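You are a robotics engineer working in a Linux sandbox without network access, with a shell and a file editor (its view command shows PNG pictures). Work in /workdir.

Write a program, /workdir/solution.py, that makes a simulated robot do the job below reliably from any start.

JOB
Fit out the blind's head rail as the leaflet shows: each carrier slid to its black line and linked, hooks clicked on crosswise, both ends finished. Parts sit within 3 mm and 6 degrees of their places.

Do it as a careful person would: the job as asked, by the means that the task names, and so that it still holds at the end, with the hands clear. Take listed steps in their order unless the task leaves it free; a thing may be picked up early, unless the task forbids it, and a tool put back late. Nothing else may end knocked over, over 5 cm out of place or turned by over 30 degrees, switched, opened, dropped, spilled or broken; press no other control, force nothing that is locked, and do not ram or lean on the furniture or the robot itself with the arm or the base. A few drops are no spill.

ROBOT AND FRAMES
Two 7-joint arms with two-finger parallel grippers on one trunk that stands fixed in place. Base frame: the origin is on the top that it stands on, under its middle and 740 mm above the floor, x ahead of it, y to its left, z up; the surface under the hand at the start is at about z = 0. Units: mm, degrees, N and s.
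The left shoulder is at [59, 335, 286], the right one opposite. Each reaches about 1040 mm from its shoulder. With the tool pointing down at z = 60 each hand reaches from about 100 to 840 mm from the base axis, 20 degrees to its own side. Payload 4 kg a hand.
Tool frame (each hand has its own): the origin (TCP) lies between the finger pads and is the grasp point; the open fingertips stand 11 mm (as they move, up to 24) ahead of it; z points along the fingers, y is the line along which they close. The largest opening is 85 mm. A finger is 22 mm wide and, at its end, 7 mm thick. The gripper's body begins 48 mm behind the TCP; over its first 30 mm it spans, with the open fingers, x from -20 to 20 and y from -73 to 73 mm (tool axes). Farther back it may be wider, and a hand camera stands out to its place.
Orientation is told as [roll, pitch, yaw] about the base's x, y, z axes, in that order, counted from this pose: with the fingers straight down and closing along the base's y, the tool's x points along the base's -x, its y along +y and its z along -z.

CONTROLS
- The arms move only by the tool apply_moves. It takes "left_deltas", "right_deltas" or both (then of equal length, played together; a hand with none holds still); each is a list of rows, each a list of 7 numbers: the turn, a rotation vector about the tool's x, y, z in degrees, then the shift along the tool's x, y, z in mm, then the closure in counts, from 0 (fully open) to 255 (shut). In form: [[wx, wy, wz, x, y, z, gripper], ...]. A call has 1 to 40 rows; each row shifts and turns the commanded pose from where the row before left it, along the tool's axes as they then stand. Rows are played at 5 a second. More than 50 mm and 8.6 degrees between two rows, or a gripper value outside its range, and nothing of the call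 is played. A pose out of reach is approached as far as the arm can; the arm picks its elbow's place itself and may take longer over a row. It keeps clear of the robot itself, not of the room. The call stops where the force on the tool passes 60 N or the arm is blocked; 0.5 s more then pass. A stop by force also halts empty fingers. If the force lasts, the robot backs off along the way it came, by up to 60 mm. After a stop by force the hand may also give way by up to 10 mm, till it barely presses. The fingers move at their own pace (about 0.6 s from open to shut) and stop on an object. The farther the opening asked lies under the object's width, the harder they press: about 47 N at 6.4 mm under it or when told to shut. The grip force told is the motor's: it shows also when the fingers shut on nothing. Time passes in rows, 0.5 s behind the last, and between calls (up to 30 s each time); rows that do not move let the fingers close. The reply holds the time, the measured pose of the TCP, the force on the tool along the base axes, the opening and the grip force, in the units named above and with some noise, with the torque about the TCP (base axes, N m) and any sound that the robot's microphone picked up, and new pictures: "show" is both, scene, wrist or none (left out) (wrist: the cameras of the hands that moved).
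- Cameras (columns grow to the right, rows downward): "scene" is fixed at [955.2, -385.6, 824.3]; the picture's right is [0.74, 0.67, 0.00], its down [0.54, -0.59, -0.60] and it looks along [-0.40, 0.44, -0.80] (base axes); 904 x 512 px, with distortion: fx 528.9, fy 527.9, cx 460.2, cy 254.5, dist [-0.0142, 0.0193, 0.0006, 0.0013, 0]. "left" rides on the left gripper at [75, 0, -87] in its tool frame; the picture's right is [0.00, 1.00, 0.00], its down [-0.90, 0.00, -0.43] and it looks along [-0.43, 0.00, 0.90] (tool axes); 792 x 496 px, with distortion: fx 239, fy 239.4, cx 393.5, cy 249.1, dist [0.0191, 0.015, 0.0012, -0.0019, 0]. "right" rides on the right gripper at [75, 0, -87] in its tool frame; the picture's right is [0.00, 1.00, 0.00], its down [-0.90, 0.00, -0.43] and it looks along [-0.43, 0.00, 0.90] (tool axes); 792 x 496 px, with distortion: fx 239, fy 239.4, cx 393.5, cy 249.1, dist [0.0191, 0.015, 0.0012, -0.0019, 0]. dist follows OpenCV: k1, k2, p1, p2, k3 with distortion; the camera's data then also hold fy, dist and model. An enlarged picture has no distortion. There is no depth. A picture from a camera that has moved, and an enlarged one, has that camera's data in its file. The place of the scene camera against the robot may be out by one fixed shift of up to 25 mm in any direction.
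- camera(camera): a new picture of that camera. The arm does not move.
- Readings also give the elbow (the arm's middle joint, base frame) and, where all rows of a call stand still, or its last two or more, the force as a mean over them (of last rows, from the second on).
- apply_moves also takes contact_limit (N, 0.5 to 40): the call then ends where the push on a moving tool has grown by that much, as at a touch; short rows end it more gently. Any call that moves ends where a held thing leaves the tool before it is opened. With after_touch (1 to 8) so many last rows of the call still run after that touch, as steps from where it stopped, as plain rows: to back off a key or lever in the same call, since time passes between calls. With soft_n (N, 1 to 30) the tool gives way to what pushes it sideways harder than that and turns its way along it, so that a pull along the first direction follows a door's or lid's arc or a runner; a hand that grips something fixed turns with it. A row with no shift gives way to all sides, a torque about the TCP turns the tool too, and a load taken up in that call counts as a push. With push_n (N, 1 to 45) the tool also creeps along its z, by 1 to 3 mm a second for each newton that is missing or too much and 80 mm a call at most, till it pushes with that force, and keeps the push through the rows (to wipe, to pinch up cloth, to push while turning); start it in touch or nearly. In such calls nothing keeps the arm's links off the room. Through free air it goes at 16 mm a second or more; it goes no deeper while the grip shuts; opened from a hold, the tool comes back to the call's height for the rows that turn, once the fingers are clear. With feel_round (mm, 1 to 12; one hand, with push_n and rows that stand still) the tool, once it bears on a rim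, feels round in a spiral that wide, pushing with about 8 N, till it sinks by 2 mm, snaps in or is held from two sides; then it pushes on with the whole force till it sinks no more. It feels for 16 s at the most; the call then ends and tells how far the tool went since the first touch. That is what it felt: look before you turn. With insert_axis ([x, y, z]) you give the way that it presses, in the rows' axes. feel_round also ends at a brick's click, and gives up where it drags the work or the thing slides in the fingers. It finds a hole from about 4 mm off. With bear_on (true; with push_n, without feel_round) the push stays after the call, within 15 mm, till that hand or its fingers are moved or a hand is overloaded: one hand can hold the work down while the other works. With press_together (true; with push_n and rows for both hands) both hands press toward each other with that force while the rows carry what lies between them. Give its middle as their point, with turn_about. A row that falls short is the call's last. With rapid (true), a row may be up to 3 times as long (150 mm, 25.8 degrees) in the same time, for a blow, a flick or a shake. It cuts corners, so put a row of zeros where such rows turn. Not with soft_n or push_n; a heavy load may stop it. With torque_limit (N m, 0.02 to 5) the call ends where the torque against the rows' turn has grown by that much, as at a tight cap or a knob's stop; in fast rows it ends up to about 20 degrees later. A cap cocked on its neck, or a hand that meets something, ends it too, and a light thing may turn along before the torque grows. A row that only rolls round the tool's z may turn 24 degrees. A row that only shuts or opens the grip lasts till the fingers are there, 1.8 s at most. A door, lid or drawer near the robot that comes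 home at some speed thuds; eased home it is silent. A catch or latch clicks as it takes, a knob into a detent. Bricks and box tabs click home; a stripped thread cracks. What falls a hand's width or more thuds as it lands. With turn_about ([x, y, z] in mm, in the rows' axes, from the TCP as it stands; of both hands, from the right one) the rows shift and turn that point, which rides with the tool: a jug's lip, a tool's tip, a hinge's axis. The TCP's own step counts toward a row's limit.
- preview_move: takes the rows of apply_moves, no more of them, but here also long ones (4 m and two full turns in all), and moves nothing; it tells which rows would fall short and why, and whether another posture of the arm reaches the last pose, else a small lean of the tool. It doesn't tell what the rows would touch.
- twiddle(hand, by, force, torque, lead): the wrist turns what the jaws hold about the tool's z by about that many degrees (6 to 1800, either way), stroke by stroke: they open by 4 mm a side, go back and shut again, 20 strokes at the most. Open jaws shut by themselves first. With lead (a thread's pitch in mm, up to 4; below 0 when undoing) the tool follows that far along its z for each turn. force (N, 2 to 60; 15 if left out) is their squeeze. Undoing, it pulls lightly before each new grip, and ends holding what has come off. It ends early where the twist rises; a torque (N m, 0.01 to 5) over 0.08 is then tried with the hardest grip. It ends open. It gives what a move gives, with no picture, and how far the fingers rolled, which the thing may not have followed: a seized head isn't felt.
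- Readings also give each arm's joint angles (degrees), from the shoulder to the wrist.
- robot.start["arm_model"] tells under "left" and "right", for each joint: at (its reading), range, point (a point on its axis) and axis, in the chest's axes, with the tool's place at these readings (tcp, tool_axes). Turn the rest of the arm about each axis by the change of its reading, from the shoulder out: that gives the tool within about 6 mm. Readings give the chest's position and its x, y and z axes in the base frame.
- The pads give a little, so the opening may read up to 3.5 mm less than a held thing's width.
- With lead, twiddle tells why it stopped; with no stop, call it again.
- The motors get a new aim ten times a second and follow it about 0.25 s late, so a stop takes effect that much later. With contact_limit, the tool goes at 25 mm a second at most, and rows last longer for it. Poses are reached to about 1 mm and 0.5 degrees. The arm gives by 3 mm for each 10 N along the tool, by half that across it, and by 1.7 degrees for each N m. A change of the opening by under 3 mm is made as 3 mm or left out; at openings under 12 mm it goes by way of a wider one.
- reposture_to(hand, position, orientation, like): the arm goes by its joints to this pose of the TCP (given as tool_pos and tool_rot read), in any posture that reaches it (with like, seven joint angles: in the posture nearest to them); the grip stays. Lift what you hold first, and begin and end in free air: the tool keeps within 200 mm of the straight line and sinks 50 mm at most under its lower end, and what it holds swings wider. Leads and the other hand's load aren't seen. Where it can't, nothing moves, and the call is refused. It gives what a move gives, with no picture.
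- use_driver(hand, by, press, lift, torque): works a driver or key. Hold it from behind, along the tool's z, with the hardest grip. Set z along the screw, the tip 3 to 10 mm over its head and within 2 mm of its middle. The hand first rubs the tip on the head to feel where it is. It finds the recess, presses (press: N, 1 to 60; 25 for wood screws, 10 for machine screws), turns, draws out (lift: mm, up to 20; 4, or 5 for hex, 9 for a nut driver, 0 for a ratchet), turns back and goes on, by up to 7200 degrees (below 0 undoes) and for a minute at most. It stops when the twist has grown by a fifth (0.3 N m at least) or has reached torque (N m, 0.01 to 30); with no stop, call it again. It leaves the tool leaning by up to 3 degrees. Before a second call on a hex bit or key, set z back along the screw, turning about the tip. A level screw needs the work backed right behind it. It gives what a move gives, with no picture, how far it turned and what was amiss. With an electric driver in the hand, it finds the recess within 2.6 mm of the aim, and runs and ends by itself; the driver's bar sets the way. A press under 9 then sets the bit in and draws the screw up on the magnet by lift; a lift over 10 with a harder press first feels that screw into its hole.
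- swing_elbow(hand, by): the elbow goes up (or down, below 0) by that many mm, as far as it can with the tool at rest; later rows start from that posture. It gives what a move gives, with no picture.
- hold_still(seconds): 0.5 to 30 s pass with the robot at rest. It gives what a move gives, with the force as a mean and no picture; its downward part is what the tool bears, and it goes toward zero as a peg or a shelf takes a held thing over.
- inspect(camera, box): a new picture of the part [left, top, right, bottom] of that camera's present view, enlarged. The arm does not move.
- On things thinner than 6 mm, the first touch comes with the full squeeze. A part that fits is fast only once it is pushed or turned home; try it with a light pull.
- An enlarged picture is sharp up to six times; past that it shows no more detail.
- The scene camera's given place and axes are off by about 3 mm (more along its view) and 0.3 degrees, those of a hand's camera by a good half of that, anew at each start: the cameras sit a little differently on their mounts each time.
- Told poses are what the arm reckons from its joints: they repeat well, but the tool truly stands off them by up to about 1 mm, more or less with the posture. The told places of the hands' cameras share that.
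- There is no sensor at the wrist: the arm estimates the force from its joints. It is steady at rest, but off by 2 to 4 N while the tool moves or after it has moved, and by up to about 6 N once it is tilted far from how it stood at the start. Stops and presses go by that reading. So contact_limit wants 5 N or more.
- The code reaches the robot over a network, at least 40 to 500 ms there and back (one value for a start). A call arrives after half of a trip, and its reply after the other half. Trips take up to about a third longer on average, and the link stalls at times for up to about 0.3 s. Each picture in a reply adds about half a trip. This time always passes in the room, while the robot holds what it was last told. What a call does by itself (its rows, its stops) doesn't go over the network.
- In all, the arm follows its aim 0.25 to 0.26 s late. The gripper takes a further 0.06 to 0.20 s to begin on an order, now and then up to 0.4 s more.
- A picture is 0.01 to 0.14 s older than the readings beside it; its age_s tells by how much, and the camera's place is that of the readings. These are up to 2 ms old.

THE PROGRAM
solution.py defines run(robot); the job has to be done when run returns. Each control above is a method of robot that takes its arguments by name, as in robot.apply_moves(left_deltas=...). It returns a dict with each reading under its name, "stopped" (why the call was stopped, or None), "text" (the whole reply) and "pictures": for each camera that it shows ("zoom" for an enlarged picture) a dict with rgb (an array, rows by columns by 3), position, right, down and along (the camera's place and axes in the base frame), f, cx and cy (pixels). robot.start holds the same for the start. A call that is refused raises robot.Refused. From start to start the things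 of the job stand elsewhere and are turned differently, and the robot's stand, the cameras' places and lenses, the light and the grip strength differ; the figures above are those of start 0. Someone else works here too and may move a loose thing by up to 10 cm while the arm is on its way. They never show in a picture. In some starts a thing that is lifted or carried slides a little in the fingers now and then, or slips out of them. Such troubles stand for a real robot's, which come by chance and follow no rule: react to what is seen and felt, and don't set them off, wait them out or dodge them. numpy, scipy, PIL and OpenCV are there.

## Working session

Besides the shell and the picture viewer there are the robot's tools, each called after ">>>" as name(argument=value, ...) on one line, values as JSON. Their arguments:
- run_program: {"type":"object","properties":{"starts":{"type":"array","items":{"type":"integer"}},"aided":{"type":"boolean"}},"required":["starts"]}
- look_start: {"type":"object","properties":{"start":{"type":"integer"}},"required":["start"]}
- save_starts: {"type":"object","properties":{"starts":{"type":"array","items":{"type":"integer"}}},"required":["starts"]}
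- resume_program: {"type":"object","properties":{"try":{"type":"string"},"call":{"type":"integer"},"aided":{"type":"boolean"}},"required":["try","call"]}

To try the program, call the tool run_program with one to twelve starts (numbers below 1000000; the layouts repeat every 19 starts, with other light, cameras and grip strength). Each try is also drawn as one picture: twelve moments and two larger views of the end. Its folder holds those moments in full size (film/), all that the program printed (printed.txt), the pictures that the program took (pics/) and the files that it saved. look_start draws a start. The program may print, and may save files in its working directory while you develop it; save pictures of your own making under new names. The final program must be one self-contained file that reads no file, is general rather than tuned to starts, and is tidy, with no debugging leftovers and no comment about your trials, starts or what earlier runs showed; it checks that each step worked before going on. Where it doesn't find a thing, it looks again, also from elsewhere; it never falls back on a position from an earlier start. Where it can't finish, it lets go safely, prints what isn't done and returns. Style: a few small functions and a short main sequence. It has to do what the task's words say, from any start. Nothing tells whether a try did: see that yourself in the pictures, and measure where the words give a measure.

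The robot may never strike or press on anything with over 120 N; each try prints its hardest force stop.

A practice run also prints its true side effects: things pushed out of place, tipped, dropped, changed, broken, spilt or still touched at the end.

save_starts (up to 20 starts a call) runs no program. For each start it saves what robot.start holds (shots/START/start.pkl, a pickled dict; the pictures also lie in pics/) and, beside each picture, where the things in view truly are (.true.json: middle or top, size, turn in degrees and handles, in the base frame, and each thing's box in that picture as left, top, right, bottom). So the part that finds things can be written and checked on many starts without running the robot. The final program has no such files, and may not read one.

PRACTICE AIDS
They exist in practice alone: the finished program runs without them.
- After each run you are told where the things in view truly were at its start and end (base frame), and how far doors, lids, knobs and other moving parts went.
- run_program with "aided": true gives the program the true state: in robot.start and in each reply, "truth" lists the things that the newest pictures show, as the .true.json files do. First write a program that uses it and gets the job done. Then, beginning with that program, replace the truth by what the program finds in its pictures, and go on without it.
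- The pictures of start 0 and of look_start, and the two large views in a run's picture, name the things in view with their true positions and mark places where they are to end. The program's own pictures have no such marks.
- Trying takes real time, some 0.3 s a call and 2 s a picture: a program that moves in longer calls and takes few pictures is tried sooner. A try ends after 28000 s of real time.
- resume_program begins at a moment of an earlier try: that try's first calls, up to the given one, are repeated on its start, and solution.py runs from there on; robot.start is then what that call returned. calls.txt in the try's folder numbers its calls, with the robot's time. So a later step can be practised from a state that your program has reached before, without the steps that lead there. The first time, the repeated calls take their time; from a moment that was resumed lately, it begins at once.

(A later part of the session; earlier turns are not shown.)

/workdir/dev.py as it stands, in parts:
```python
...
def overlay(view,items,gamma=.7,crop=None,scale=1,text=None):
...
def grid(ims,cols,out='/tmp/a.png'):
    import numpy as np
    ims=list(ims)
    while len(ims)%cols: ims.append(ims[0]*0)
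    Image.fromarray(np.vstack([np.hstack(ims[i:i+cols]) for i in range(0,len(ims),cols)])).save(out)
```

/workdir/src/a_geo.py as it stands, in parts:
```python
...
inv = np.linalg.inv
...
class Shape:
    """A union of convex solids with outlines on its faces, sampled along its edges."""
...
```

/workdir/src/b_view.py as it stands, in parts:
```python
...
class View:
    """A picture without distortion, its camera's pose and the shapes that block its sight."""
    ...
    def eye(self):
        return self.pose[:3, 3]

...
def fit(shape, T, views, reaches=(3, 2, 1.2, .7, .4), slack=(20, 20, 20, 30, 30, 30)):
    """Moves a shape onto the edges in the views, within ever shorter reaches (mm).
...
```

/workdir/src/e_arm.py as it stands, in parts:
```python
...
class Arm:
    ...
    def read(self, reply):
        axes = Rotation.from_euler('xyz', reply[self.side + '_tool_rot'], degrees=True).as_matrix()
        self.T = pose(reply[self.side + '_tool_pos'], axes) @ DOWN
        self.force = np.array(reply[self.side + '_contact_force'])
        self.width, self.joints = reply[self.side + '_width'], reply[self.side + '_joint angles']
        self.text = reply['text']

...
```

```bash
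cd /workdir && ls && ls runs && cat src/a_geo.py
```

```text
__pycache__
collect.py
dev.py
lib0.py
measure.py
mont.py
pics
runs
shots
show.py
solution.py
src
start0
zm.py
002_start5
003_start5
004_start5
005_start5
006_start7
007_start5
008_start5
009_start19
009_start22
009_start26
009_start29
import itertools

import cv2
import numpy as np
from scipy.spatial import ConvexHull
from scipy.spatial.transform import Rotation

X, Y, Z = np.eye(3)
inv = np.linalg.inv


# ---------------------------------------------------------------- geometry

def pose(at=(0, 0, 0), axes=np.eye(3)):
    T = np.eye(4)
    T[:3, :3], T[:3, 3] = axes, at
    return T


def shift(x=0., y=0., z=0.):
    return pose((x, y, z))


def turn(vector, about=(0, 0, 0)):
    """Rotation by a rotation vector in degrees about a point."""
    R = Rotation.from_rotvec(np.array(vector, float), degrees=True).as_matrix()
    return pose(about - R @ about, R)


def turn_between(A, B):
    """Rotation vector from pose A to pose B, in degrees and A's axes."""
    return Rotation.from_matrix(A[:3, :3].T @ B[:3, :3]).as_rotvec(degrees=True)


def blend(A, B, share):
    T = A @ turn(share * turn_between(A, B))
    T[:3, 3] += share * (B - A)[:3, 3]
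    return T


def moved(T, points):
    return np.asarray(points, float) @ T[:3, :3].T + T[:3, 3]


def norm(v):
    return np.linalg.norm(v, axis=-1)


def unit(v):
    return v / (norm(v)[..., None] + 1e-12)


def angle(a, b):
    return np.degrees(np.arccos(np.clip(unit(a) @ unit(b), -1, 1)))


def box(x0, x1, y0, y1, z0, z1, radius=0.):
    """Corner points of a box, with rounded edges if a radius is given."""
    mid, half = np.array([x0 + x1, y0 + y1, z0 + z1]) / 2, np.abs([x1 - x0, y1 - y0, z1 - z0]) / 2
    signs = np.array(list(itertools.product((-1, 1), repeat=3)))
    bulge = unit(np.array(list(itertools.product((0., 1.), repeat=3)))[1:]) if radius else np.zeros((1, 3))
    return (mid + signs[:, None] * (half - radius + radius * bulge)).reshape(-1, 3)


def lathe(*rings, x=0., sides=24):
    """Corner points of a round body about z; each ring is (radius, height)."""
    a = np.arange(sides) * 2 * np.pi / sides
    return np.vstack([np.c_[x + r * np.cos(a), r * np.sin(a), np.full(sides, z)] for r, z in rings])


def hole(at, normal, radius):
    """Outline of a round hole in a face."""
    u = unit(np.cross(normal, [.3, .5, .8]))
    a = np.arange(20)[:, None] * np.pi / 10
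    return at + radius * (np.cos(a) * u + np.sin(a) * np.cross(normal, u)), normal


def patch(x0, x1, y0, y1, z, normal=Z):
    """Outline of a slot or a printed mark in a level face."""
    return np.array([[x0, y0, z], [x1, y0, z], [x1, y1, z], [x0, y1, z]], float), normal


class Shape:
    """A union of convex solids with outlines on its faces, sampled along its edges."""

    def __init__(self, solids, outlines=(), step=1.5):
        self.solids = [np.asarray(s, float) for s in solids]
        hulls = [ConvexHull(s) for s in self.solids]
        faces = [np.unique(h.equations.round(3), axis=0) for h in hulls]
        self.planes, self.first = np.vstack(faces), np.cumsum([0] + [len(f) for f in faces[:-1]])
        self.corners = np.vstack(self.solids)
        self.middle = (self.corners.min(0) + self.corners.max(0)) / 2
        self.radius = norm(self.corners - self.middle).max()
        edges = [(loop[i - 1], loop[i], n, n) for loop, n in outlines for i in range(len(loop))]
        for h in hulls:
            for i, k in itertools.product(range(len(h.simplices)), range(3)):
                n, m = h.equations[i, :3], h.equations[h.neighbors[i, k], :3]
                if i < h.neighbors[i, k] and n @ m < .999:
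                    edges.append((*h.points[np.delete(h.simplices[i], k)], n, m))
        rows = []
        for a, b, n, m in edges:
            count = int(np.ceil(norm(b - a) / step)) if norm(b - a) > .5 or n @ m == 1 else 0
            rows += [(*(a + (b - a) * (i + .5) / count), *unit(b - a), *n, *m, norm(b - a) / count)
                     for i in range(count)]
        rows = np.array(rows)
        p, n, m = rows[:, :3], rows[:, 6:9], rows[:, 9:12]
        drawn, crease = (n * m).sum(1) > .9999, (n * m).sum(1) < .8
        filled = sum(self.distance(p + .15 * unit(i * n + j * m + 1e-9)) < 0 for i in (-1, 1) for j in (-1, 1))
        keep = drawn | (self.distance(p) > -.05) & ~(crease & (filled % 2 == 0))
        self.points, self.tangents, self.faces = p[keep], rows[keep, 3:6], rows[keep, 6:12].reshape(-1, 2, 3)
        self.lengths, self.sharp = rows[keep, 12], (drawn | crease)[keep]

    def distance(self, points):
        """How far points lie outside the shape (a lower bound; below 0 inside)."""
        d = points @ self.planes[:, :3].T + self.planes[:, 3]
        return np.maximum.reduceat(d, self.first, axis=1).min(1)

    def hides(self, points, eye, margin=-.25):
        """Which points the shape, grown by a margin, hides from the eye."""
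        near = (points @ self.planes[:, :3].T + self.planes[:, 3] - margin).astype(np.float32)
        far = (self.planes[:, :3] @ eye + self.planes[:, 3] - margin).astype(np.float32)
        t = near / (near - far + 1e-9)
        enter = np.maximum.reduceat(np.where(near > 0, np.where(far > 0, 2, t), 0), self.first, axis=1)
        leave = np.minimum.reduceat(np.where((near <= 0) & (far > 0), t, 1), self.first, axis=1)
        return (enter < leave).any(1)

    def seen_edges(self, eye):
        """Indices of the edge samples that show from the eye."""
        front = np.einsum('ikj,ij->ik', self.faces, unit(eye - self.points)) > .01
        seen = np.flatnonzero((front[:, 0] != front[:, 1]) | self.sharp & front[:, 0])
        return seen[~self.hides(self.points[seen], eye)]
```

```bash
cd /workdir && cat src/b_view.py src/e_arm.py collect.py
```

```text
# ---------------------------------------------------------------- fitting shapes to pictures

def camera_pose(picture):
    axes = np.c_[picture['right'], picture['down'], picture['along']]
    return pose(picture['position'], Rotation.from_matrix(axes).as_matrix())


class View:
    """A picture without distortion, its camera's pose and the shapes that block its sight."""

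    def __init__(self, picture, correction=np.eye(4)):
        self.rgb, self.f = picture['rgb'], picture['f']
        self.centre = np.array([picture['cx'], picture['cy']])
        if 'dist' in picture:
            K = np.array([[self.f, 0, picture['cx']], [0, picture['fy'], picture['cy']], [0, 0, 1]])
            square = K.copy()
            square[1, 1] = self.f
            self.rgb = cv2.undistort(self.rgb, K, np.asarray(picture['dist']), None, square)
        self.pose = camera_pose(picture) @ correction
        self.blockers, self.tensors = [], {}

    @property
    def eye(self):
        return self.pose[:3, 3]

    def project(self, points):
        p = (np.asarray(points, float) - self.eye) @ self.pose[:3, :3]
        return p[..., :2] / np.maximum(p[..., 2:], 1) * self.f + self.centre

    def on_level(self, pixels, z):
        """Where the rays through pixels meet a height."""
        uv = (np.asarray(pixels, float) - self.centre) / self.f
        rays = np.concatenate([uv, np.ones_like(uv[..., :1])], -1) @ self.pose[:3, :3].T
        return self.eye + rays * (z - self.eye[2]) / np.minimum(rays[..., 2:], -1e-3)

    def pixels_per_mm(self, point):
        return self.f / max((point - self.eye) @ self.pose[:3, 2], 1)

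    def shows(self, points, border=3):
        """Which points lie in the picture and behind no blocker."""
        uv = self.project(points)
        ok = ((uv > border) & (uv < np.array(self.rgb.shape[1::-1]) - 1 - border)).all(1)
        for shape, T in self.blockers:
            if ok.any():
                ok[ok] = ~shape.hides(moved(inv(T), points[ok]), moved(inv(T), self.eye), .4)
        return ok

    def tensor(self, level):
        """Products of the colour gradients in the picture halved so many times."""
        if level not in self.tensors:
            image = np.sqrt(self.rgb.astype(np.float32) + 6)
            for _ in range(level):
                image = cv2.pyrDown(image)
            image = cv2.GaussianBlur(image, (0, 0), .7 if level else 1.1)
            gx, gy = (cv2.Sobel(image, cv2.CV_32F, d, 1 - d, scale=1 / 8) for d in (1, 0))
            self.tensors[level] = np.dstack([(gx * gx).sum(2), (gx * gy).sum(2), (gy * gy).sum(2)])
        return self.tensors[level]

    def edges(self, shape, T):
        """The shape's visible edge samples: points, their pixels, normals in the picture, weights."""
        seen = shape.seen_edges(moved(inv(T), self.eye))
        seen = seen[self.shows(moved(T, shape.points[seen]))]
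        points = moved(T, shape.points[seen])
        uv = self.project(points)
        along = self.project(points + shape.tangents[seen] @ T[:3, :3].T) - uv
        weights = shape.lengths[seen] * norm(along) / self.pixels_per_mm(moved(T, shape.middle))
        return points, uv, unit(along[:, ::-1] * [1, -1]), weights


def contrast(tensor, normals):
    """Strength of the edges that run square to the normals."""
    nx, ny = normals[..., 0], normals[..., 1]
    across = nx * nx * tensor[..., 0] + 2 * nx * ny * tensor[..., 1] + ny * ny * tensor[..., 2]
    return np.sqrt(np.maximum(across - 4 * (tensor[..., 0] + tensor[..., 2] - across), 0))


def nearest_edges(view, uv, normals, reach):
    """Offsets (pixels) and strengths (0 to 1) of the best edges within reach along the normals."""
    level = int(np.clip(np.log2(reach / 3), 0, 3))
    size = 2 ** level
    taps = np.arange(-int(reach / size) - 2, int(reach / size) + 3)
    at = (uv[:, None] / size + taps[:, None] * normals[:, None]).astype(np.float32)
    c = contrast(cv2.remap(view.tensor(level), at, None, cv2.INTER_LINEAR), normals[:, None])
    before, mid, after = c[:, :-2], c[:, 1:-1], c[:, 2:]
    peak = (mid > before) & (mid >= after)
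    offsets = size * (taps[1:-1] + peak * .5 * (after - before) / np.maximum(2 * mid - before - after, 1e-6))
    strengths = peak * mid ** 2 / (mid ** 2 + .07 ** 2)
    best = (strengths * mid ** .25 * np.exp(-(offsets / reach) ** 2)).argmax(1)[:, None]
    return np.take_along_axis(offsets, best, 1)[:, 0], np.take_along_axis(strengths, best, 1)[:, 0]


def fit(shape, T, views, reaches=(3, 2, 1.2, .7, .4), slack=(20, 20, 20, 30, 30, 30)):
    """Moves a shape onto the edges in the views, within ever shorter reaches (mm).

    slack is how freely it shifts (mm) and turns (degrees) in its own axes.
    Returns the pose and the share of its edges that the pictures bear out."""
    start, hold = T, np.diag(1 / np.square(slack))
    for reach in reaches:
        samples = []
        for view in views:
            points, uv, normals, weights = view.edges(shape, T)
            if len(points):
                scale = view.pixels_per_mm(moved(T, shape.middle))
                wide = max(reach * scale, 1.5)
                offsets, strengths = nearest_edges(view, uv, normals, wide)
                local, goal = moved(inv(T), points), (uv * normals).sum(1) + offsets
                samples.append((view, local, normals, goal, weights, strengths, scale, wide))
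        if not samples:
            return T, 0.
        for _ in range(3):
            H, found, total = hold.copy(), 0., 1e-9
            g = hold @ np.r_[moved(inv(T) @ start, shape.middle) - shape.middle, turn_between(T, start)]
            for view, local, normals, goal, weights, strengths, scale, wide in samples:
                points = moved(T, local)
                miss = goal - (view.project(points) * normals).sum(1)
                p = (points - view.eye) @ view.pose[:3, :3]
                slope = np.c_[normals, -(normals * p[:, :2]).sum(1) / p[:, 2]] * view.f / p[:, 2:] / scale
                slope = slope @ view.pose[:3, :3].T @ T[:3, :3]
                J = np.c_[slope, np.radians(np.cross(local - shape.middle, slope))]
                w = weights * strengths / (1 + (miss / wide * 2) ** 2) ** 2
                H, g = H + J.T * w @ J, g + J.T * w @ miss / scale
                found += (weights * strengths * np.exp(-(miss / wide) ** 2)).sum()
                total += weights.sum()
            step = np.linalg.solve(H, g)
            T = T @ shift(*step[:3]) @ turn(step[3:], shape.middle)
    return T, found / total


# ---------------------------------------------------------------- the arms

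DOWN = pose(axes=np.diag([-1., 1, -1]))
OPENINGS, COUNTS = (0, 4.4, 15.2, 28.4, 45.2, 58.4, 72.4, 85.2), (255, 240, 210, 170, 120, 80, 40, 0)


def upright_tool(at, yaw=0.):
    return shift(*at) @ turn(yaw * Z) @ DOWN


class Arm:
    """One arm with its gripper and camera. T is the measured tool pose, aim the commanded one."""

    def __init__(self, robot, side):
        self.robot, self.side, self.counts = robot, side, 0
        self.read(robot.start)
        self.aim = self.T
        self.lens = robot.start['pictures'][side]
        self.mount, self.correction = inv(self.T) @ camera_pose(self.lens), np.eye(4)
        model = robot.start['arm_model'][side]
        joints = np.array(model['point']) + robot.start['chest position']
        self.shoulder = joints[1]
        self.upper, self.fore = norm(joints[3] - joints[1]), norm(joints[5] - joints[3])
        self.length = norm(np.array(model['tcp']) - model['point'][5])

    def read(self, reply):
        axes = Rotation.from_euler('xyz', reply[self.side + '_tool_rot'], degrees=True).as_matrix()
        self.T = pose(reply[self.side + '_tool_pos'], axes) @ DOWN
        self.force = np.array(reply[self.side + '_contact_force'])
        self.width, self.joints = reply[self.side + '_width'], reply[self.side + '_joint angles']
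        self.text = reply['text']

    def rows(self, way, step, twist):
        """Rows that lead from the commanded pose through the poses of a way."""
        rows, last = [], self.aim
        for goal in way:
            count = int(max(norm((goal - last)[:3, 3]) / step, norm(turn_between(last, goal)) / twist)) + 1
            stages = [blend(last, goal, i / count) for i in range(count + 1)]
            rows += [[*map(float, np.r_[turn_between(A, B), (inv(A) @ B)[:3, 3]]), self.counts]
                     for A, B in zip(stages, stages[1:])]
            last = goal
        return rows

    def move(self, *way, step=45., twist=8.4, **options):
        """Goes through the poses; returns why it was stopped, or None."""
        rows = self.rows(way + way[-1:], step, twist)
        for i in range(0, len(rows), 40):
            reply = self.robot.apply_moves(**{self.side + '_deltas': rows[i:i + 40]}, **options)
            self.read(reply)
            if reply['stopped']:
                self.aim = self.T
                return reply['stopped']
        self.aim = way[-1]

    def set_fingers(self, opening):
        self.counts = int(round(np.interp(opening, OPENINGS, COUNTS)))
        self.read(self.robot.apply_moves(**{self.side + '_deltas': [[0] * 6 + [self.counts]]}))

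    def photo(self, points, zoom=6.):
        """An enlarged view that just holds the points."""
        p = moved(inv(self.T @ self.mount @ self.correction), np.reshape(points, (-1, 3)))
        uv = p[:, :2] / np.maximum(p[:, 2:], 1) * self.lens['f'] + [self.lens['cx'], self.lens['cy']]
        size = np.array(self.lens['rgb'].shape[1::-1], float)
        half = size / 2 * np.clip((np.ptp(uv, axis=0) / size).max(), 1 / zoom, .95)
        mid = np.clip((uv.min(0) + uv.max(0)) / 2, half, size - half)
        corners = [int(v) for v in np.r_[mid - half, mid + half]]
        picture = self.robot.inspect(camera=self.side, box=corners)['pictures']['zoom']
        self.T = camera_pose(picture) @ inv(self.mount)
        return View(picture, self.correction)


import pickle,time
def run(robot):
    t0=time.time()
    arms={s:Arm(robot,s) for s in('left','right')}; D={'truth':robot.start['truth'],'fing':[],'survey':[],'close':[],'start':robot.start}
    def dump(v,a): return dict(jpg=cv2.imencode('.png',v.rgb)[1],pose=v.pose,f=v.f,centre=v.centre,T=a.T,side=a.side,w=a.width,mount=a.mount)
    rail=[t for t in D['truth'] if 'rail' in t['name']][0]
    for s,a in arms.items():
        sg=1 if s=='left' else -1
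        a.move(pose([*a.T[:2,3],335],a.T[:3,:3]))
    for s,a in arms.items():
        sg=1 if s=='left' else -1
        for x in (635,375):
            a.move(upright_tool([x,260*sg,335],0 if x>500 else 15*sg))
            v=a.photo(moved(a.T,[[190,0,335],[-190,0,335]])); D['survey'].append(dump(v,a))
        a.move(upright_tool([330,560*sg,200],60*sg))
        for w in (50,20):
            a.set_fingers(w)
            D['fing'].append(dump(a.photo(moved(a.T,box(-11,11,-w/2-10,w/2+10,-25,30))),a))
        a.set_fingers(85.2)
    print('survey',time.time()-t0)
    done=[]
    for s,a in arms.items():
        sg=1 if s=='left' else -1
        a.move(upright_tool([500,400*sg,200],20*sg))
        for t in sorted(D['truth'],key=lambda t:-sg*t['centre'][1]):
            c=np.array(t['centre'])
            if 'rail' in t['name'] or (s=='left')!=(t['name'][0] in 'srg') or any(norm(c-d)<65 for d in done) or c[0]<300: continue
            done.append(c); pair=[]
            for k in (1,-1):
                F=shift(c[0],c[1],0)@turn(15*sg*Z)
                a.move(F@upright_tool([40,k*sg*65,110]))
                pair.append(dump(a.photo(moved(F,box(-60,60,-60,60,20,21))),a))
            D['close'].append(pair)
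        a.move(upright_tool([450,400*sg,250],20*sg),upright_tool([330,560*sg,250],60*sg))
    print('all',time.time()-t0,len(done))
    pickle.dump(D,open('data.pkl','wb'))
```

```bash
cd /workdir && cat measure.py dev.py show.py; ls start0 start0/pics
```

```text
import sys
exec(open('src/a_geo.py').read()+open('src/b_view.py').read())
from dev import *
np.set_printoptions(precision=2,suppress=True,linewidth=150)
Zs=pickle.load(open('runs/005_start5/close5.pkl','rb')); Z2=pickle.load(open('runs/007_start5/z.pkl','rb'))
def carrier(L=36,W=33,hb=20,nw=19,H=36,rc=5,hc=40.5,rs=3,top=49,px=14.3,rp=2.25,hp=41,hz=10,hr=3.7,r=1.2,sc=1,pc=1.2):
    return Shape([box(-L/2,L/2,-W/2,W/2,0,hb,r),box(-L/2,L/2,-nw/2,nw/2,hb-3,H),lathe((rc,H),(rc,hc)),lathe((rs,hc),(rs,top-sc),(rs-sc,top))]+[lathe((rp,H),(rp,hp-pc),(rp-pc,hp),x=s*px) for s in(-1,1)],[hole(np.array([s*L/2,0,hz]),s*X,hr) for s in(-1,1)])
def stop(L=14,W=33,hb=20,nw=19,H=36,hz=10,hr=3.7,r=1.2):
    return Shape([box(-L/2,L/2,-W/2,W/2,0,hb,r),box(-L/2,L/2,-nw/2,nw/2,hb-3,H)],[hole(np.array([s*L/2,0,hz]),s*X,hr) for s in(-1,1)])
def plug(t=12,W=42,H=32,l=12,w=33,z0=3.5,z1=23.5,hz=13,hr=3.7,r=1,r2=1.2):
    return Shape([box(0,t,-W/2,W/2,0,H,r),box(-l,0,-w/2,w/2,z0,z1,r2)],[hole(np.array([-l,0,hz]),-X,hr)])
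def link(L=67,W=13,t=4,bl=24,H=14,s0=21,s1=30,sw=6.4,r=.8):
    return Shape([box(-L/2,L/2,-W/2,W/2,0,t),box(-bl/2,bl/2,-W/2,W/2,t,H,r)],[patch(s*s0,s*s1,-sw/2,sw/2,t) for s in(-1,1)])
def hook(R=13.5,t=3,rh=7,hh=12,c=1,H=33,b0=1,b1=3.2,bw=12,hr=4):
    return Shape([lathe((R,0),(R,t),sides=32),lathe((rh,t),(rh,hh),(rh-c,hh+c))]+[box(s*b0,s*b1,-bw/2,bw/2,hh+c,H) for s in(-1,1)],[hole(np.zeros(3),-Z,hr)])
def eye(R=8,h=19,c=1,rr=6.5,rz=25.5,rt=1.8,ri=3.5,hr=4):
    ring=moved(shift(0,0,rz)@turn(90*X),lathe((rr,-rt),(rr,rt)))
    return Shape([lathe((R,0),(R,h),(R-c,h+c)),ring],[hole(np.zeros(3),-Z,hr)]+[hole(np.array([0,s*rt,rz]),s*Y,ri) for s in(-1,1)])
def mid(c,R,h): return pose(c)@R@shift(0,0,-h)
import inspect
def solve(fn,sets,fixed,it=6):
    P={k:float(v.default) for k,v in inspect.signature(fn).parameters.items()}
    free=[k for k in P if k not in fixed]
    items=[]
    for views,T in sets:
        sh=fn(**P); T,s=fit(sh,T,views,(5,4,3,3,2,2,1.2))
        items+=[[v,T] for v in views]
    for i in range(it):
        sh=fn(**P); reach=[1.5,1.2,.9,.6,.5,.4,.4,.4][i]
        alt={k:fn(**{**P,k:P[k]+.02}) for k in free}
        from scipy.spatial import cKDTree
        D={}
        for k in free:
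            j=cKDTree(np.c_[alt[k].points,alt[k].faces.sum(1)]).query(np.c_[sh.points,sh.faces.sum(1)])[1]; D[k]=np.clip((alt[k].points[j]-sh.points)/.02,-1.5,1.5)
        n=len(free); H=np.eye(n+6*len(items))*.02; g=np.zeros(len(H))
        for a,(v,T) in enumerate(items):
            T,s=fit(sh,T,[v],(reach,),slack=(1,1,1,1,1,1)); items[a][1]=T
            pts,uv,nr,w=v.edges(sh,T); loc=moved(inv(T),pts); j=cKDTree(sh.points).query(loc)[1]
            sc=v.pixels_per_mm(T[:3,3]); off,st=nearest_edges(v,uv,nr,reach*sc)
            sl=np.stack([((v.project(pts+.01*T[:3,k])-uv)*nr).sum(1)/.01/sc for k in range(3)],1)
            J=np.zeros((len(pts),len(H)))
            for b,k in enumerate(free): J[:,b]=(sl*D[k][j]).sum(1)
            J[:,n+6*a:n+6*a+6]=np.c_[sl,np.radians(np.cross(loc-sh.middle,sl))]
            w=w*st/(1+(off/sc/reach*2)**2)**2
            H+=J.T*w@J; g+=J.T*w@off/sc
        d=np.linalg.solve(H,g)
        for b,k in enumerate(free): P[k]+=np.clip(d[b],-1,1)
        for a in range(len(items)): e=d[n+6*a:n+6*a+6]; items[a][1]=items[a][1]@shift(*e[:3])@turn(e[3:],sh.middle)
    print(fn.__name__,{k:round(float(v),2) for k,v in P.items()})
    sh=fn(**P); out=[]
    for v,T in items:
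        T,s=fit(sh,T,[v],(.4,)); print('   ',moved(T,sh.middle),round(s,2),end=''); out.append(overlay(v,[(sh,T)],crop=420))
    print(); return out
V=lambda Zs,p:[View(Zs[k]) for k in Zs if k.startswith(p)]
if __name__=='__main__':
    o=[]
    o+=solve(carrier,[(V(Zs,'carrier'),mid([482,310,32.5],turn(-136*Z),24.5))],['L'],8)[:2]
    o+=solve(stop,[(V(Zs,'stop')[1:],mid([638,77,7],turn(-18*Z)@turn(90*Y),18))],['W'],8)[:2]
    o+=solve(plug,[(V(Zs,'plug'),mid([572,215,24],turn(90*Z),16))],['W'],8)[1:3]
    o+=solve(link,[(V(Zs,'link'),mid([555,-302,15],turn(95*Z),7))],['L'],8)[::2]
    o+=solve(hook,[(V(Zs,'hookup'),mid([498,-338,24.5],turn(91*Z),16.5)),(V(Zs,'hookly'),mid([508,-236,16],turn(-6*Z)@turn(109*Y),16.5))],['R'],8)[3:5]
    o+=solve(eye,[(V(Z2,'eye'),mid([541,93,16],turn(160*Z)@turn(90*Y)@turn(15*Z),16))],['R'],8)[1:3]
    grid(o,4)
import pickle,json,sys,time,glob
from PIL import Image
def overlay(view,items,gamma=.7,crop=None,scale=1,text=None):
    import cv2,numpy as np
    im=(255*(view.rgb/255.)**gamma).astype(np.uint8)
    if scale!=1: im=cv2.resize(im,None,fx=scale,fy=scale,interpolation=cv2.INTER_CUBIC)
    allp=[]
    for shape,T in items:
        p,uv,n,w=view.edges(shape,T); uv=(uv+.5)*scale-.5; allp.append(uv)
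        for u in uv: cv2.circle(im,(int(u[0]*16),int(u[1]*16)),14,(0,255,255) ,-1,cv2.LINE_AA,4)
    if crop:
        c=(view.project(items[0][1][:3,:3]@items[0][0].middle+items[0][1][:3,3])*scale).astype(int); h=crop//2
        im=cv2.copyMakeBorder(im,crop,crop,crop,crop,0); c=np.clip(c,-h,np.array(im.shape[1::-1])-2*crop+h)+crop
        im=im[c[1]-h:c[1]+h,c[0]-h:c[0]+h].copy()
    if text: cv2.putText(im,text,(3,14),0,.45,(255,0,255),1,cv2.LINE_AA)
    return im
def grid(ims,cols,out='/tmp/a.png'):
    import numpy as np
    ims=list(ims)
    while len(ims)%cols: ims.append(ims[0]*0)
    Image.fromarray(np.vstack([np.hstack(ims[i:i+cols]) for i in range(0,len(ims),cols)])).save(out)
import json,sys
for s in sys.argv[1:]:
    seen={}
    for c in ['scene','left','right']:
        for t in json.load(open(f'shots/{s}/pics/000_{c}.true.json'))['things']:
            seen[(t['name'],tuple(t['centre']))]=t
    print('== start',s)
    for k,t in sorted(seen.items()):
        print('  ',t['name'].ljust(20),t['centre'],t['size'],'yaw',t['yaw'],'tilt',t['tilt'],t['foot_top_z'],{k:v for k,v in t.items() if k not in('name','centre','size','yaw','tilt','foot_top_z','box')} or '')
start0:
pics

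start0/pics:
000_left.json
000_left.png
000_right.json
000_right.png
000_scene.json
000_scene.png
```

View /workdir/start0/pics/000_scene.png

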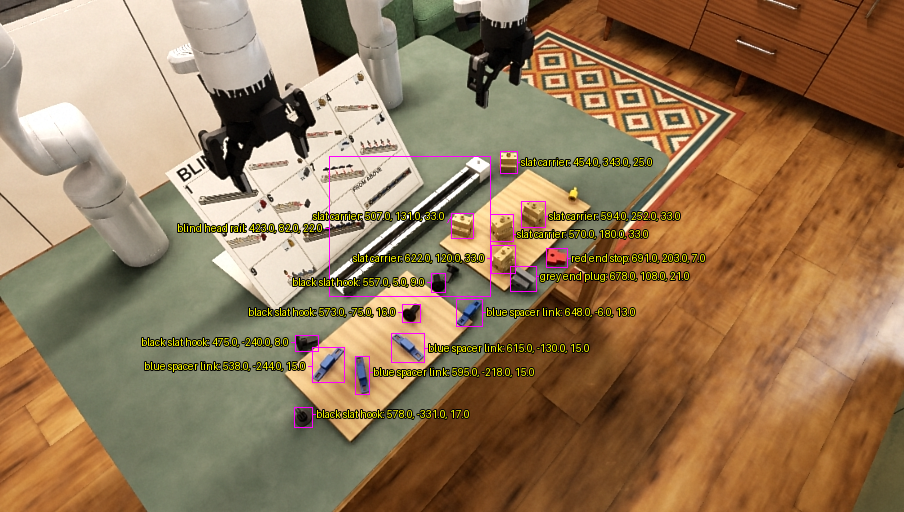

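```bash
cd /workdir && cat > dev2.py <<'E'
import sys
exec(open('src/a_geo.py').read()+open('src/b_view.py').read())
from dev import *
np.set_printoptions(precision=2,suppress=True,linewidth=150)
def mkview(d,corr=np.eye(4)):
    v=View.__new__(View); v.rgb=cv2.imdecode(d['jpg'],1); v.f=d['f']; v.centre=d['centre']; v.pose=d['pose']@corr; v.blockers=[]; v.tensors={}; v.d=d
    return v
def load(s): return pickle.load(open(glob.glob(f'runs/*_start{s}/data.pkl')[-1],'rb'))
E
python -c "
from dev2 import *
D=load(19)
grid([mkview(d).rgb for d in D['survey']],2)
grid([mkview(d).rgb for d in D['fing']],2,'/tmp/b.png')
print([(d['f'],d['w']) for d in D['fing']+D['survey']])
"; ls pics | head
```

```text
[(964.7, 50.5), (1026.4, 20.5), (950.2, 50.2), (1010.1, 20.1), (517.4, 85.1), (517.4, 85.1), (516.2, 85.1), (516.2, 85.1)]
```

View /tmp/a.png

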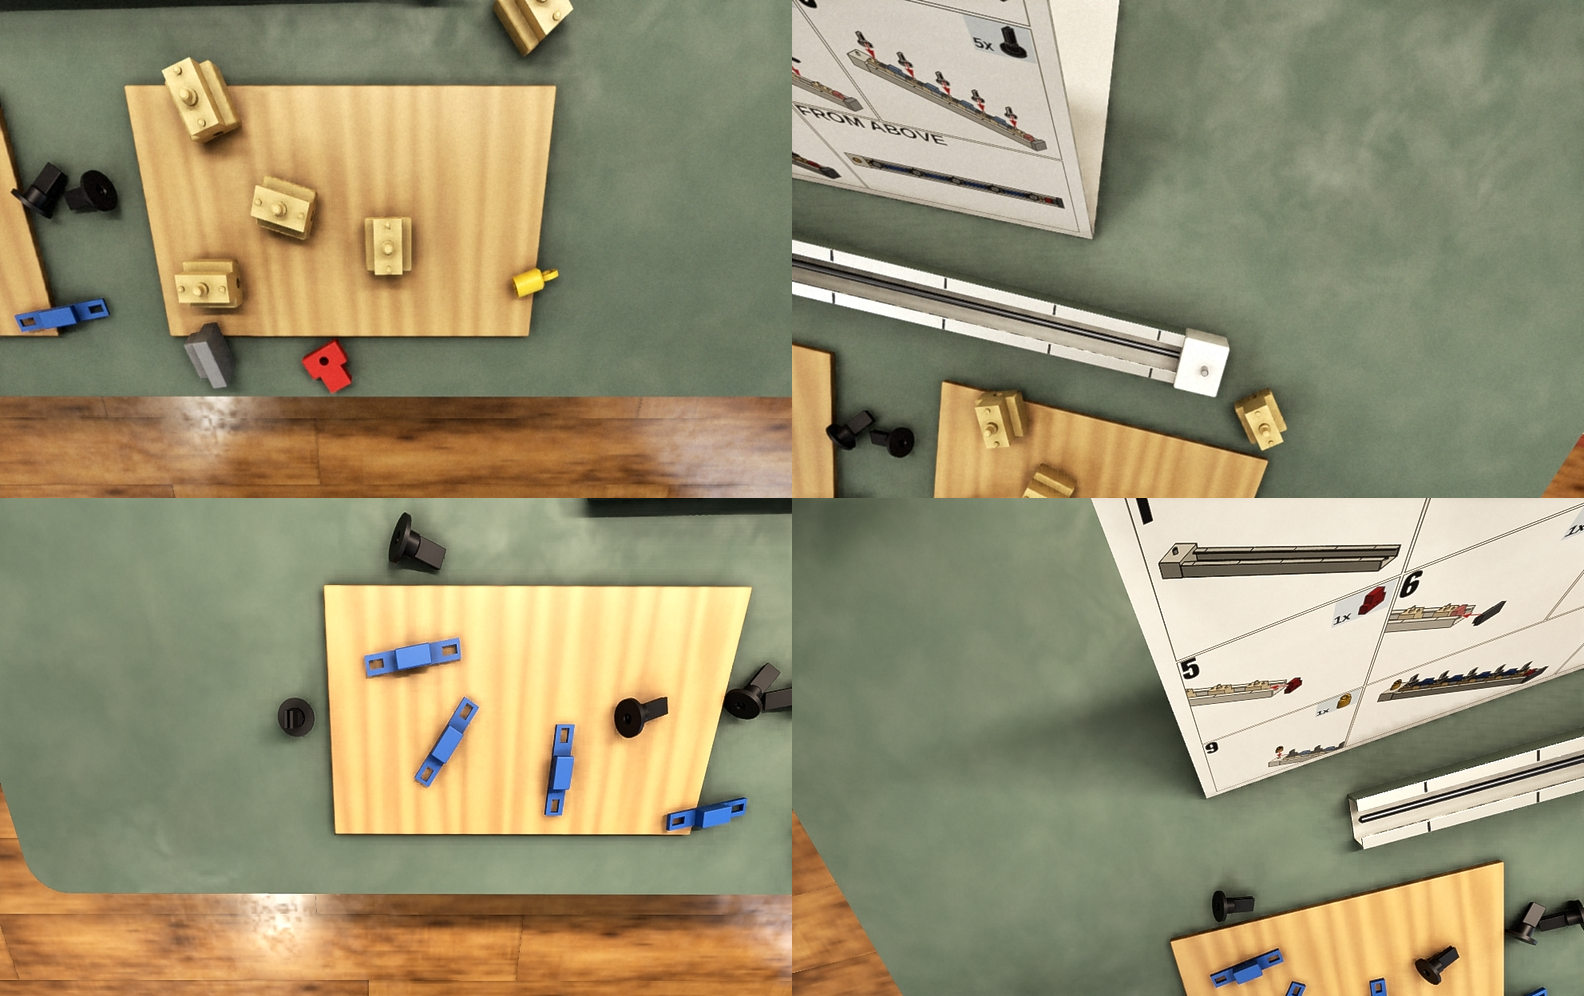

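View /tmp/b.png

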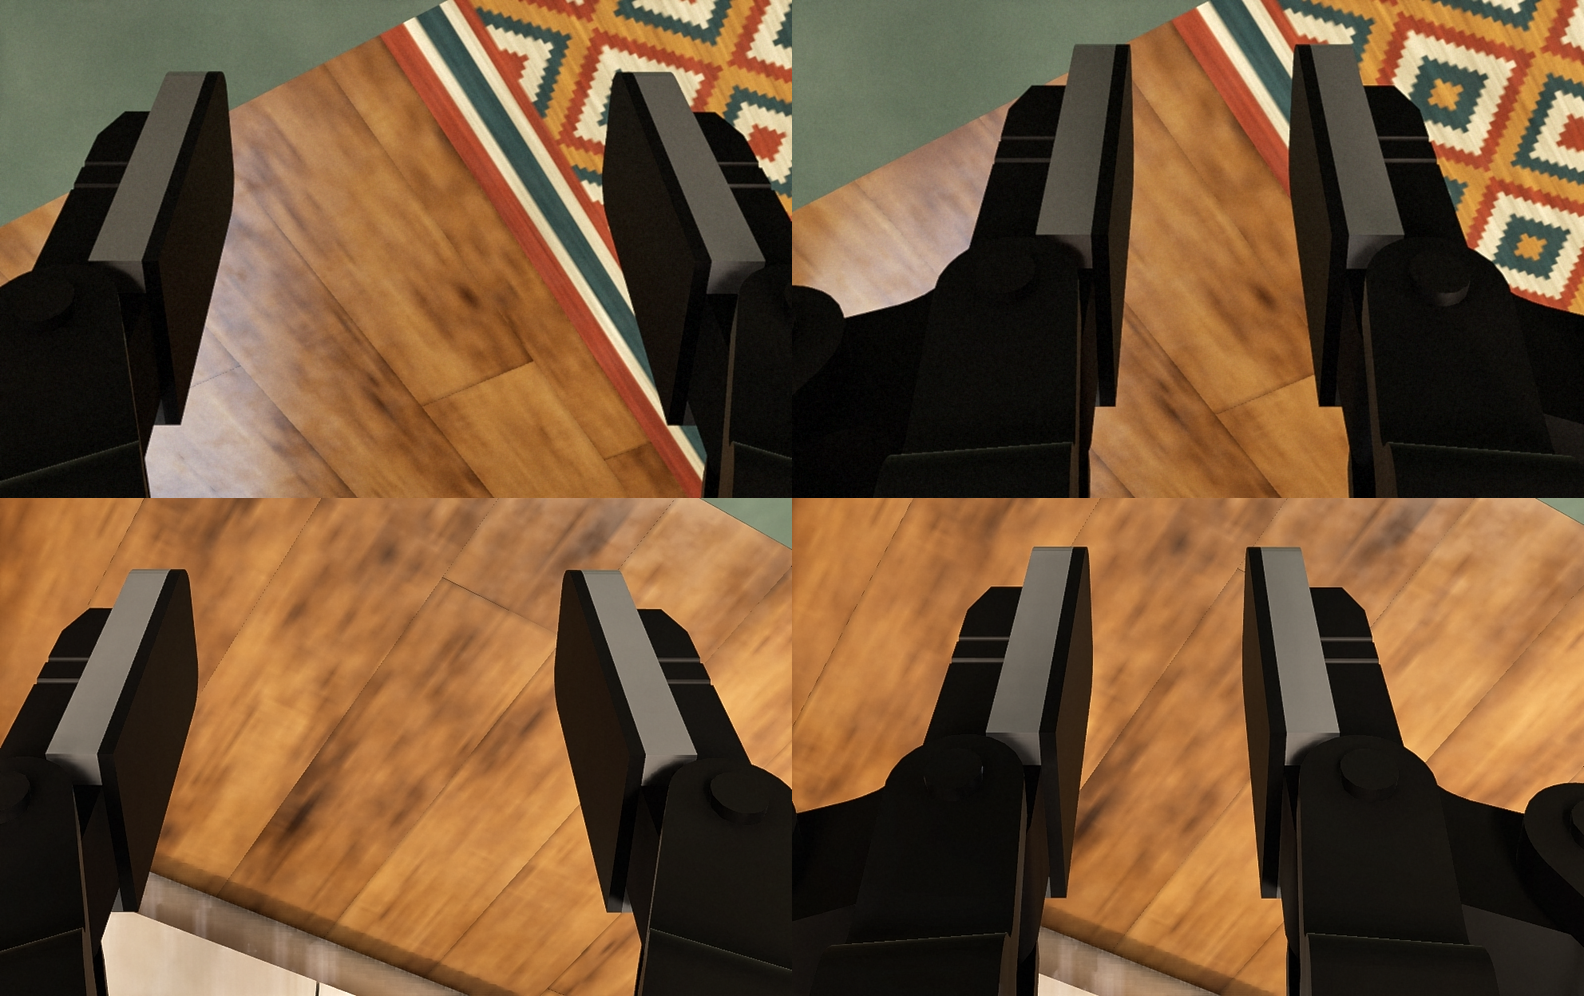

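```bash
cd /workdir && cat > pads.py <<'E'
from dev2 import *
from scipy.spatial import cKDTree
def tip(w): return np.sqrt(57.15**2-(w/2-4.9)**2)-32.05
def pads(w,rub=2.,th=7.3,gl=29.,rl=38.,r=2.5,hw=11.):
    t=tip(w); a=np.radians(np.arange(0,91,22.5))
    def slab(y0,y1,l): return [(sx*x,y,z) for sx in(-1,1) for y in(y0,y1) for x,z in [(hw,t-l)]+list(zip(hw-r+r*np.cos(a),t-r+r*np.sin(a)))]
    sol=[];out=[]
    for s in(-1,1):
        sol+=[slab(s*w/2,s*(w/2+rub),rl),slab(s*(w/2+rub),s*(w/2+th),gl)]
        out+=[(np.array([[hw,s*(w/2+rub),t-gl],[hw,s*(w/2+rub),t-r]]),X)]
    return Shape(sol,out,step=1)
if __name__=='__main__':
    Z2=pickle.load(open('runs/007_start5/z.pkl','rb'))
    o=[]
    for s in (19,22,26,29):
        D=load(s)
        for d in D['fing']:
            v=mkview(d); sh=pads(d['w']); T,sc=fit(sh,d['T'],[v],(4,3,2,1.2,.7,.4,.3),(5,5,5,.01,.01,.01))
            print(s,d['side'],d['w'],(inv(d['T'])@T)[:3,3],round(sc,2))
            o.append(overlay(v,[(sh,T)],gamma=.45))
    grid(o[2:4]+o[8:10],2)
E
python pads.py
```

```text
19 left 50.5 [-0.67  2.85 -0.5 ] 0.48
19 left 20.5 [-1.05  1.1   0.02] 0.4
19 right 50.2 [-1.77 -2.27  1.28] 0.45
19 right 20.1 [ 2.25 -1.32 -3.37] 0.35
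22 left 50.4 [-1.27  0.48  1.78] 0.5
22 left 20.4 [-2.3   0.53  2.72] 0.56
22 right 50.4 [-0.63 -0.41  1.35] 0.52
22 right 19.9 [-0.77 -0.36  1.05] 0.5
26 left 50.4 [-2.22 -1.37  3.29] 0.39
26 left 20.4 [-3.48 -1.4  -1.1 ] 0.55
26 right 50.4 [-0.56  0.21  2.3 ] 0.5
26 right 20.4 [-1.82  0.16  3.52] 0.51
29 left 50.4 [ 1.82 -0.61 -2.16] 0.53
29 left 20.3 [ 0.79 -0.61 -1.19] 0.54
29 right 49.9 [ 1.35 -1.16 -1.55] 0.49
29 right 20.0 [ 0.38 -1.18 -0.85] 0.52
```

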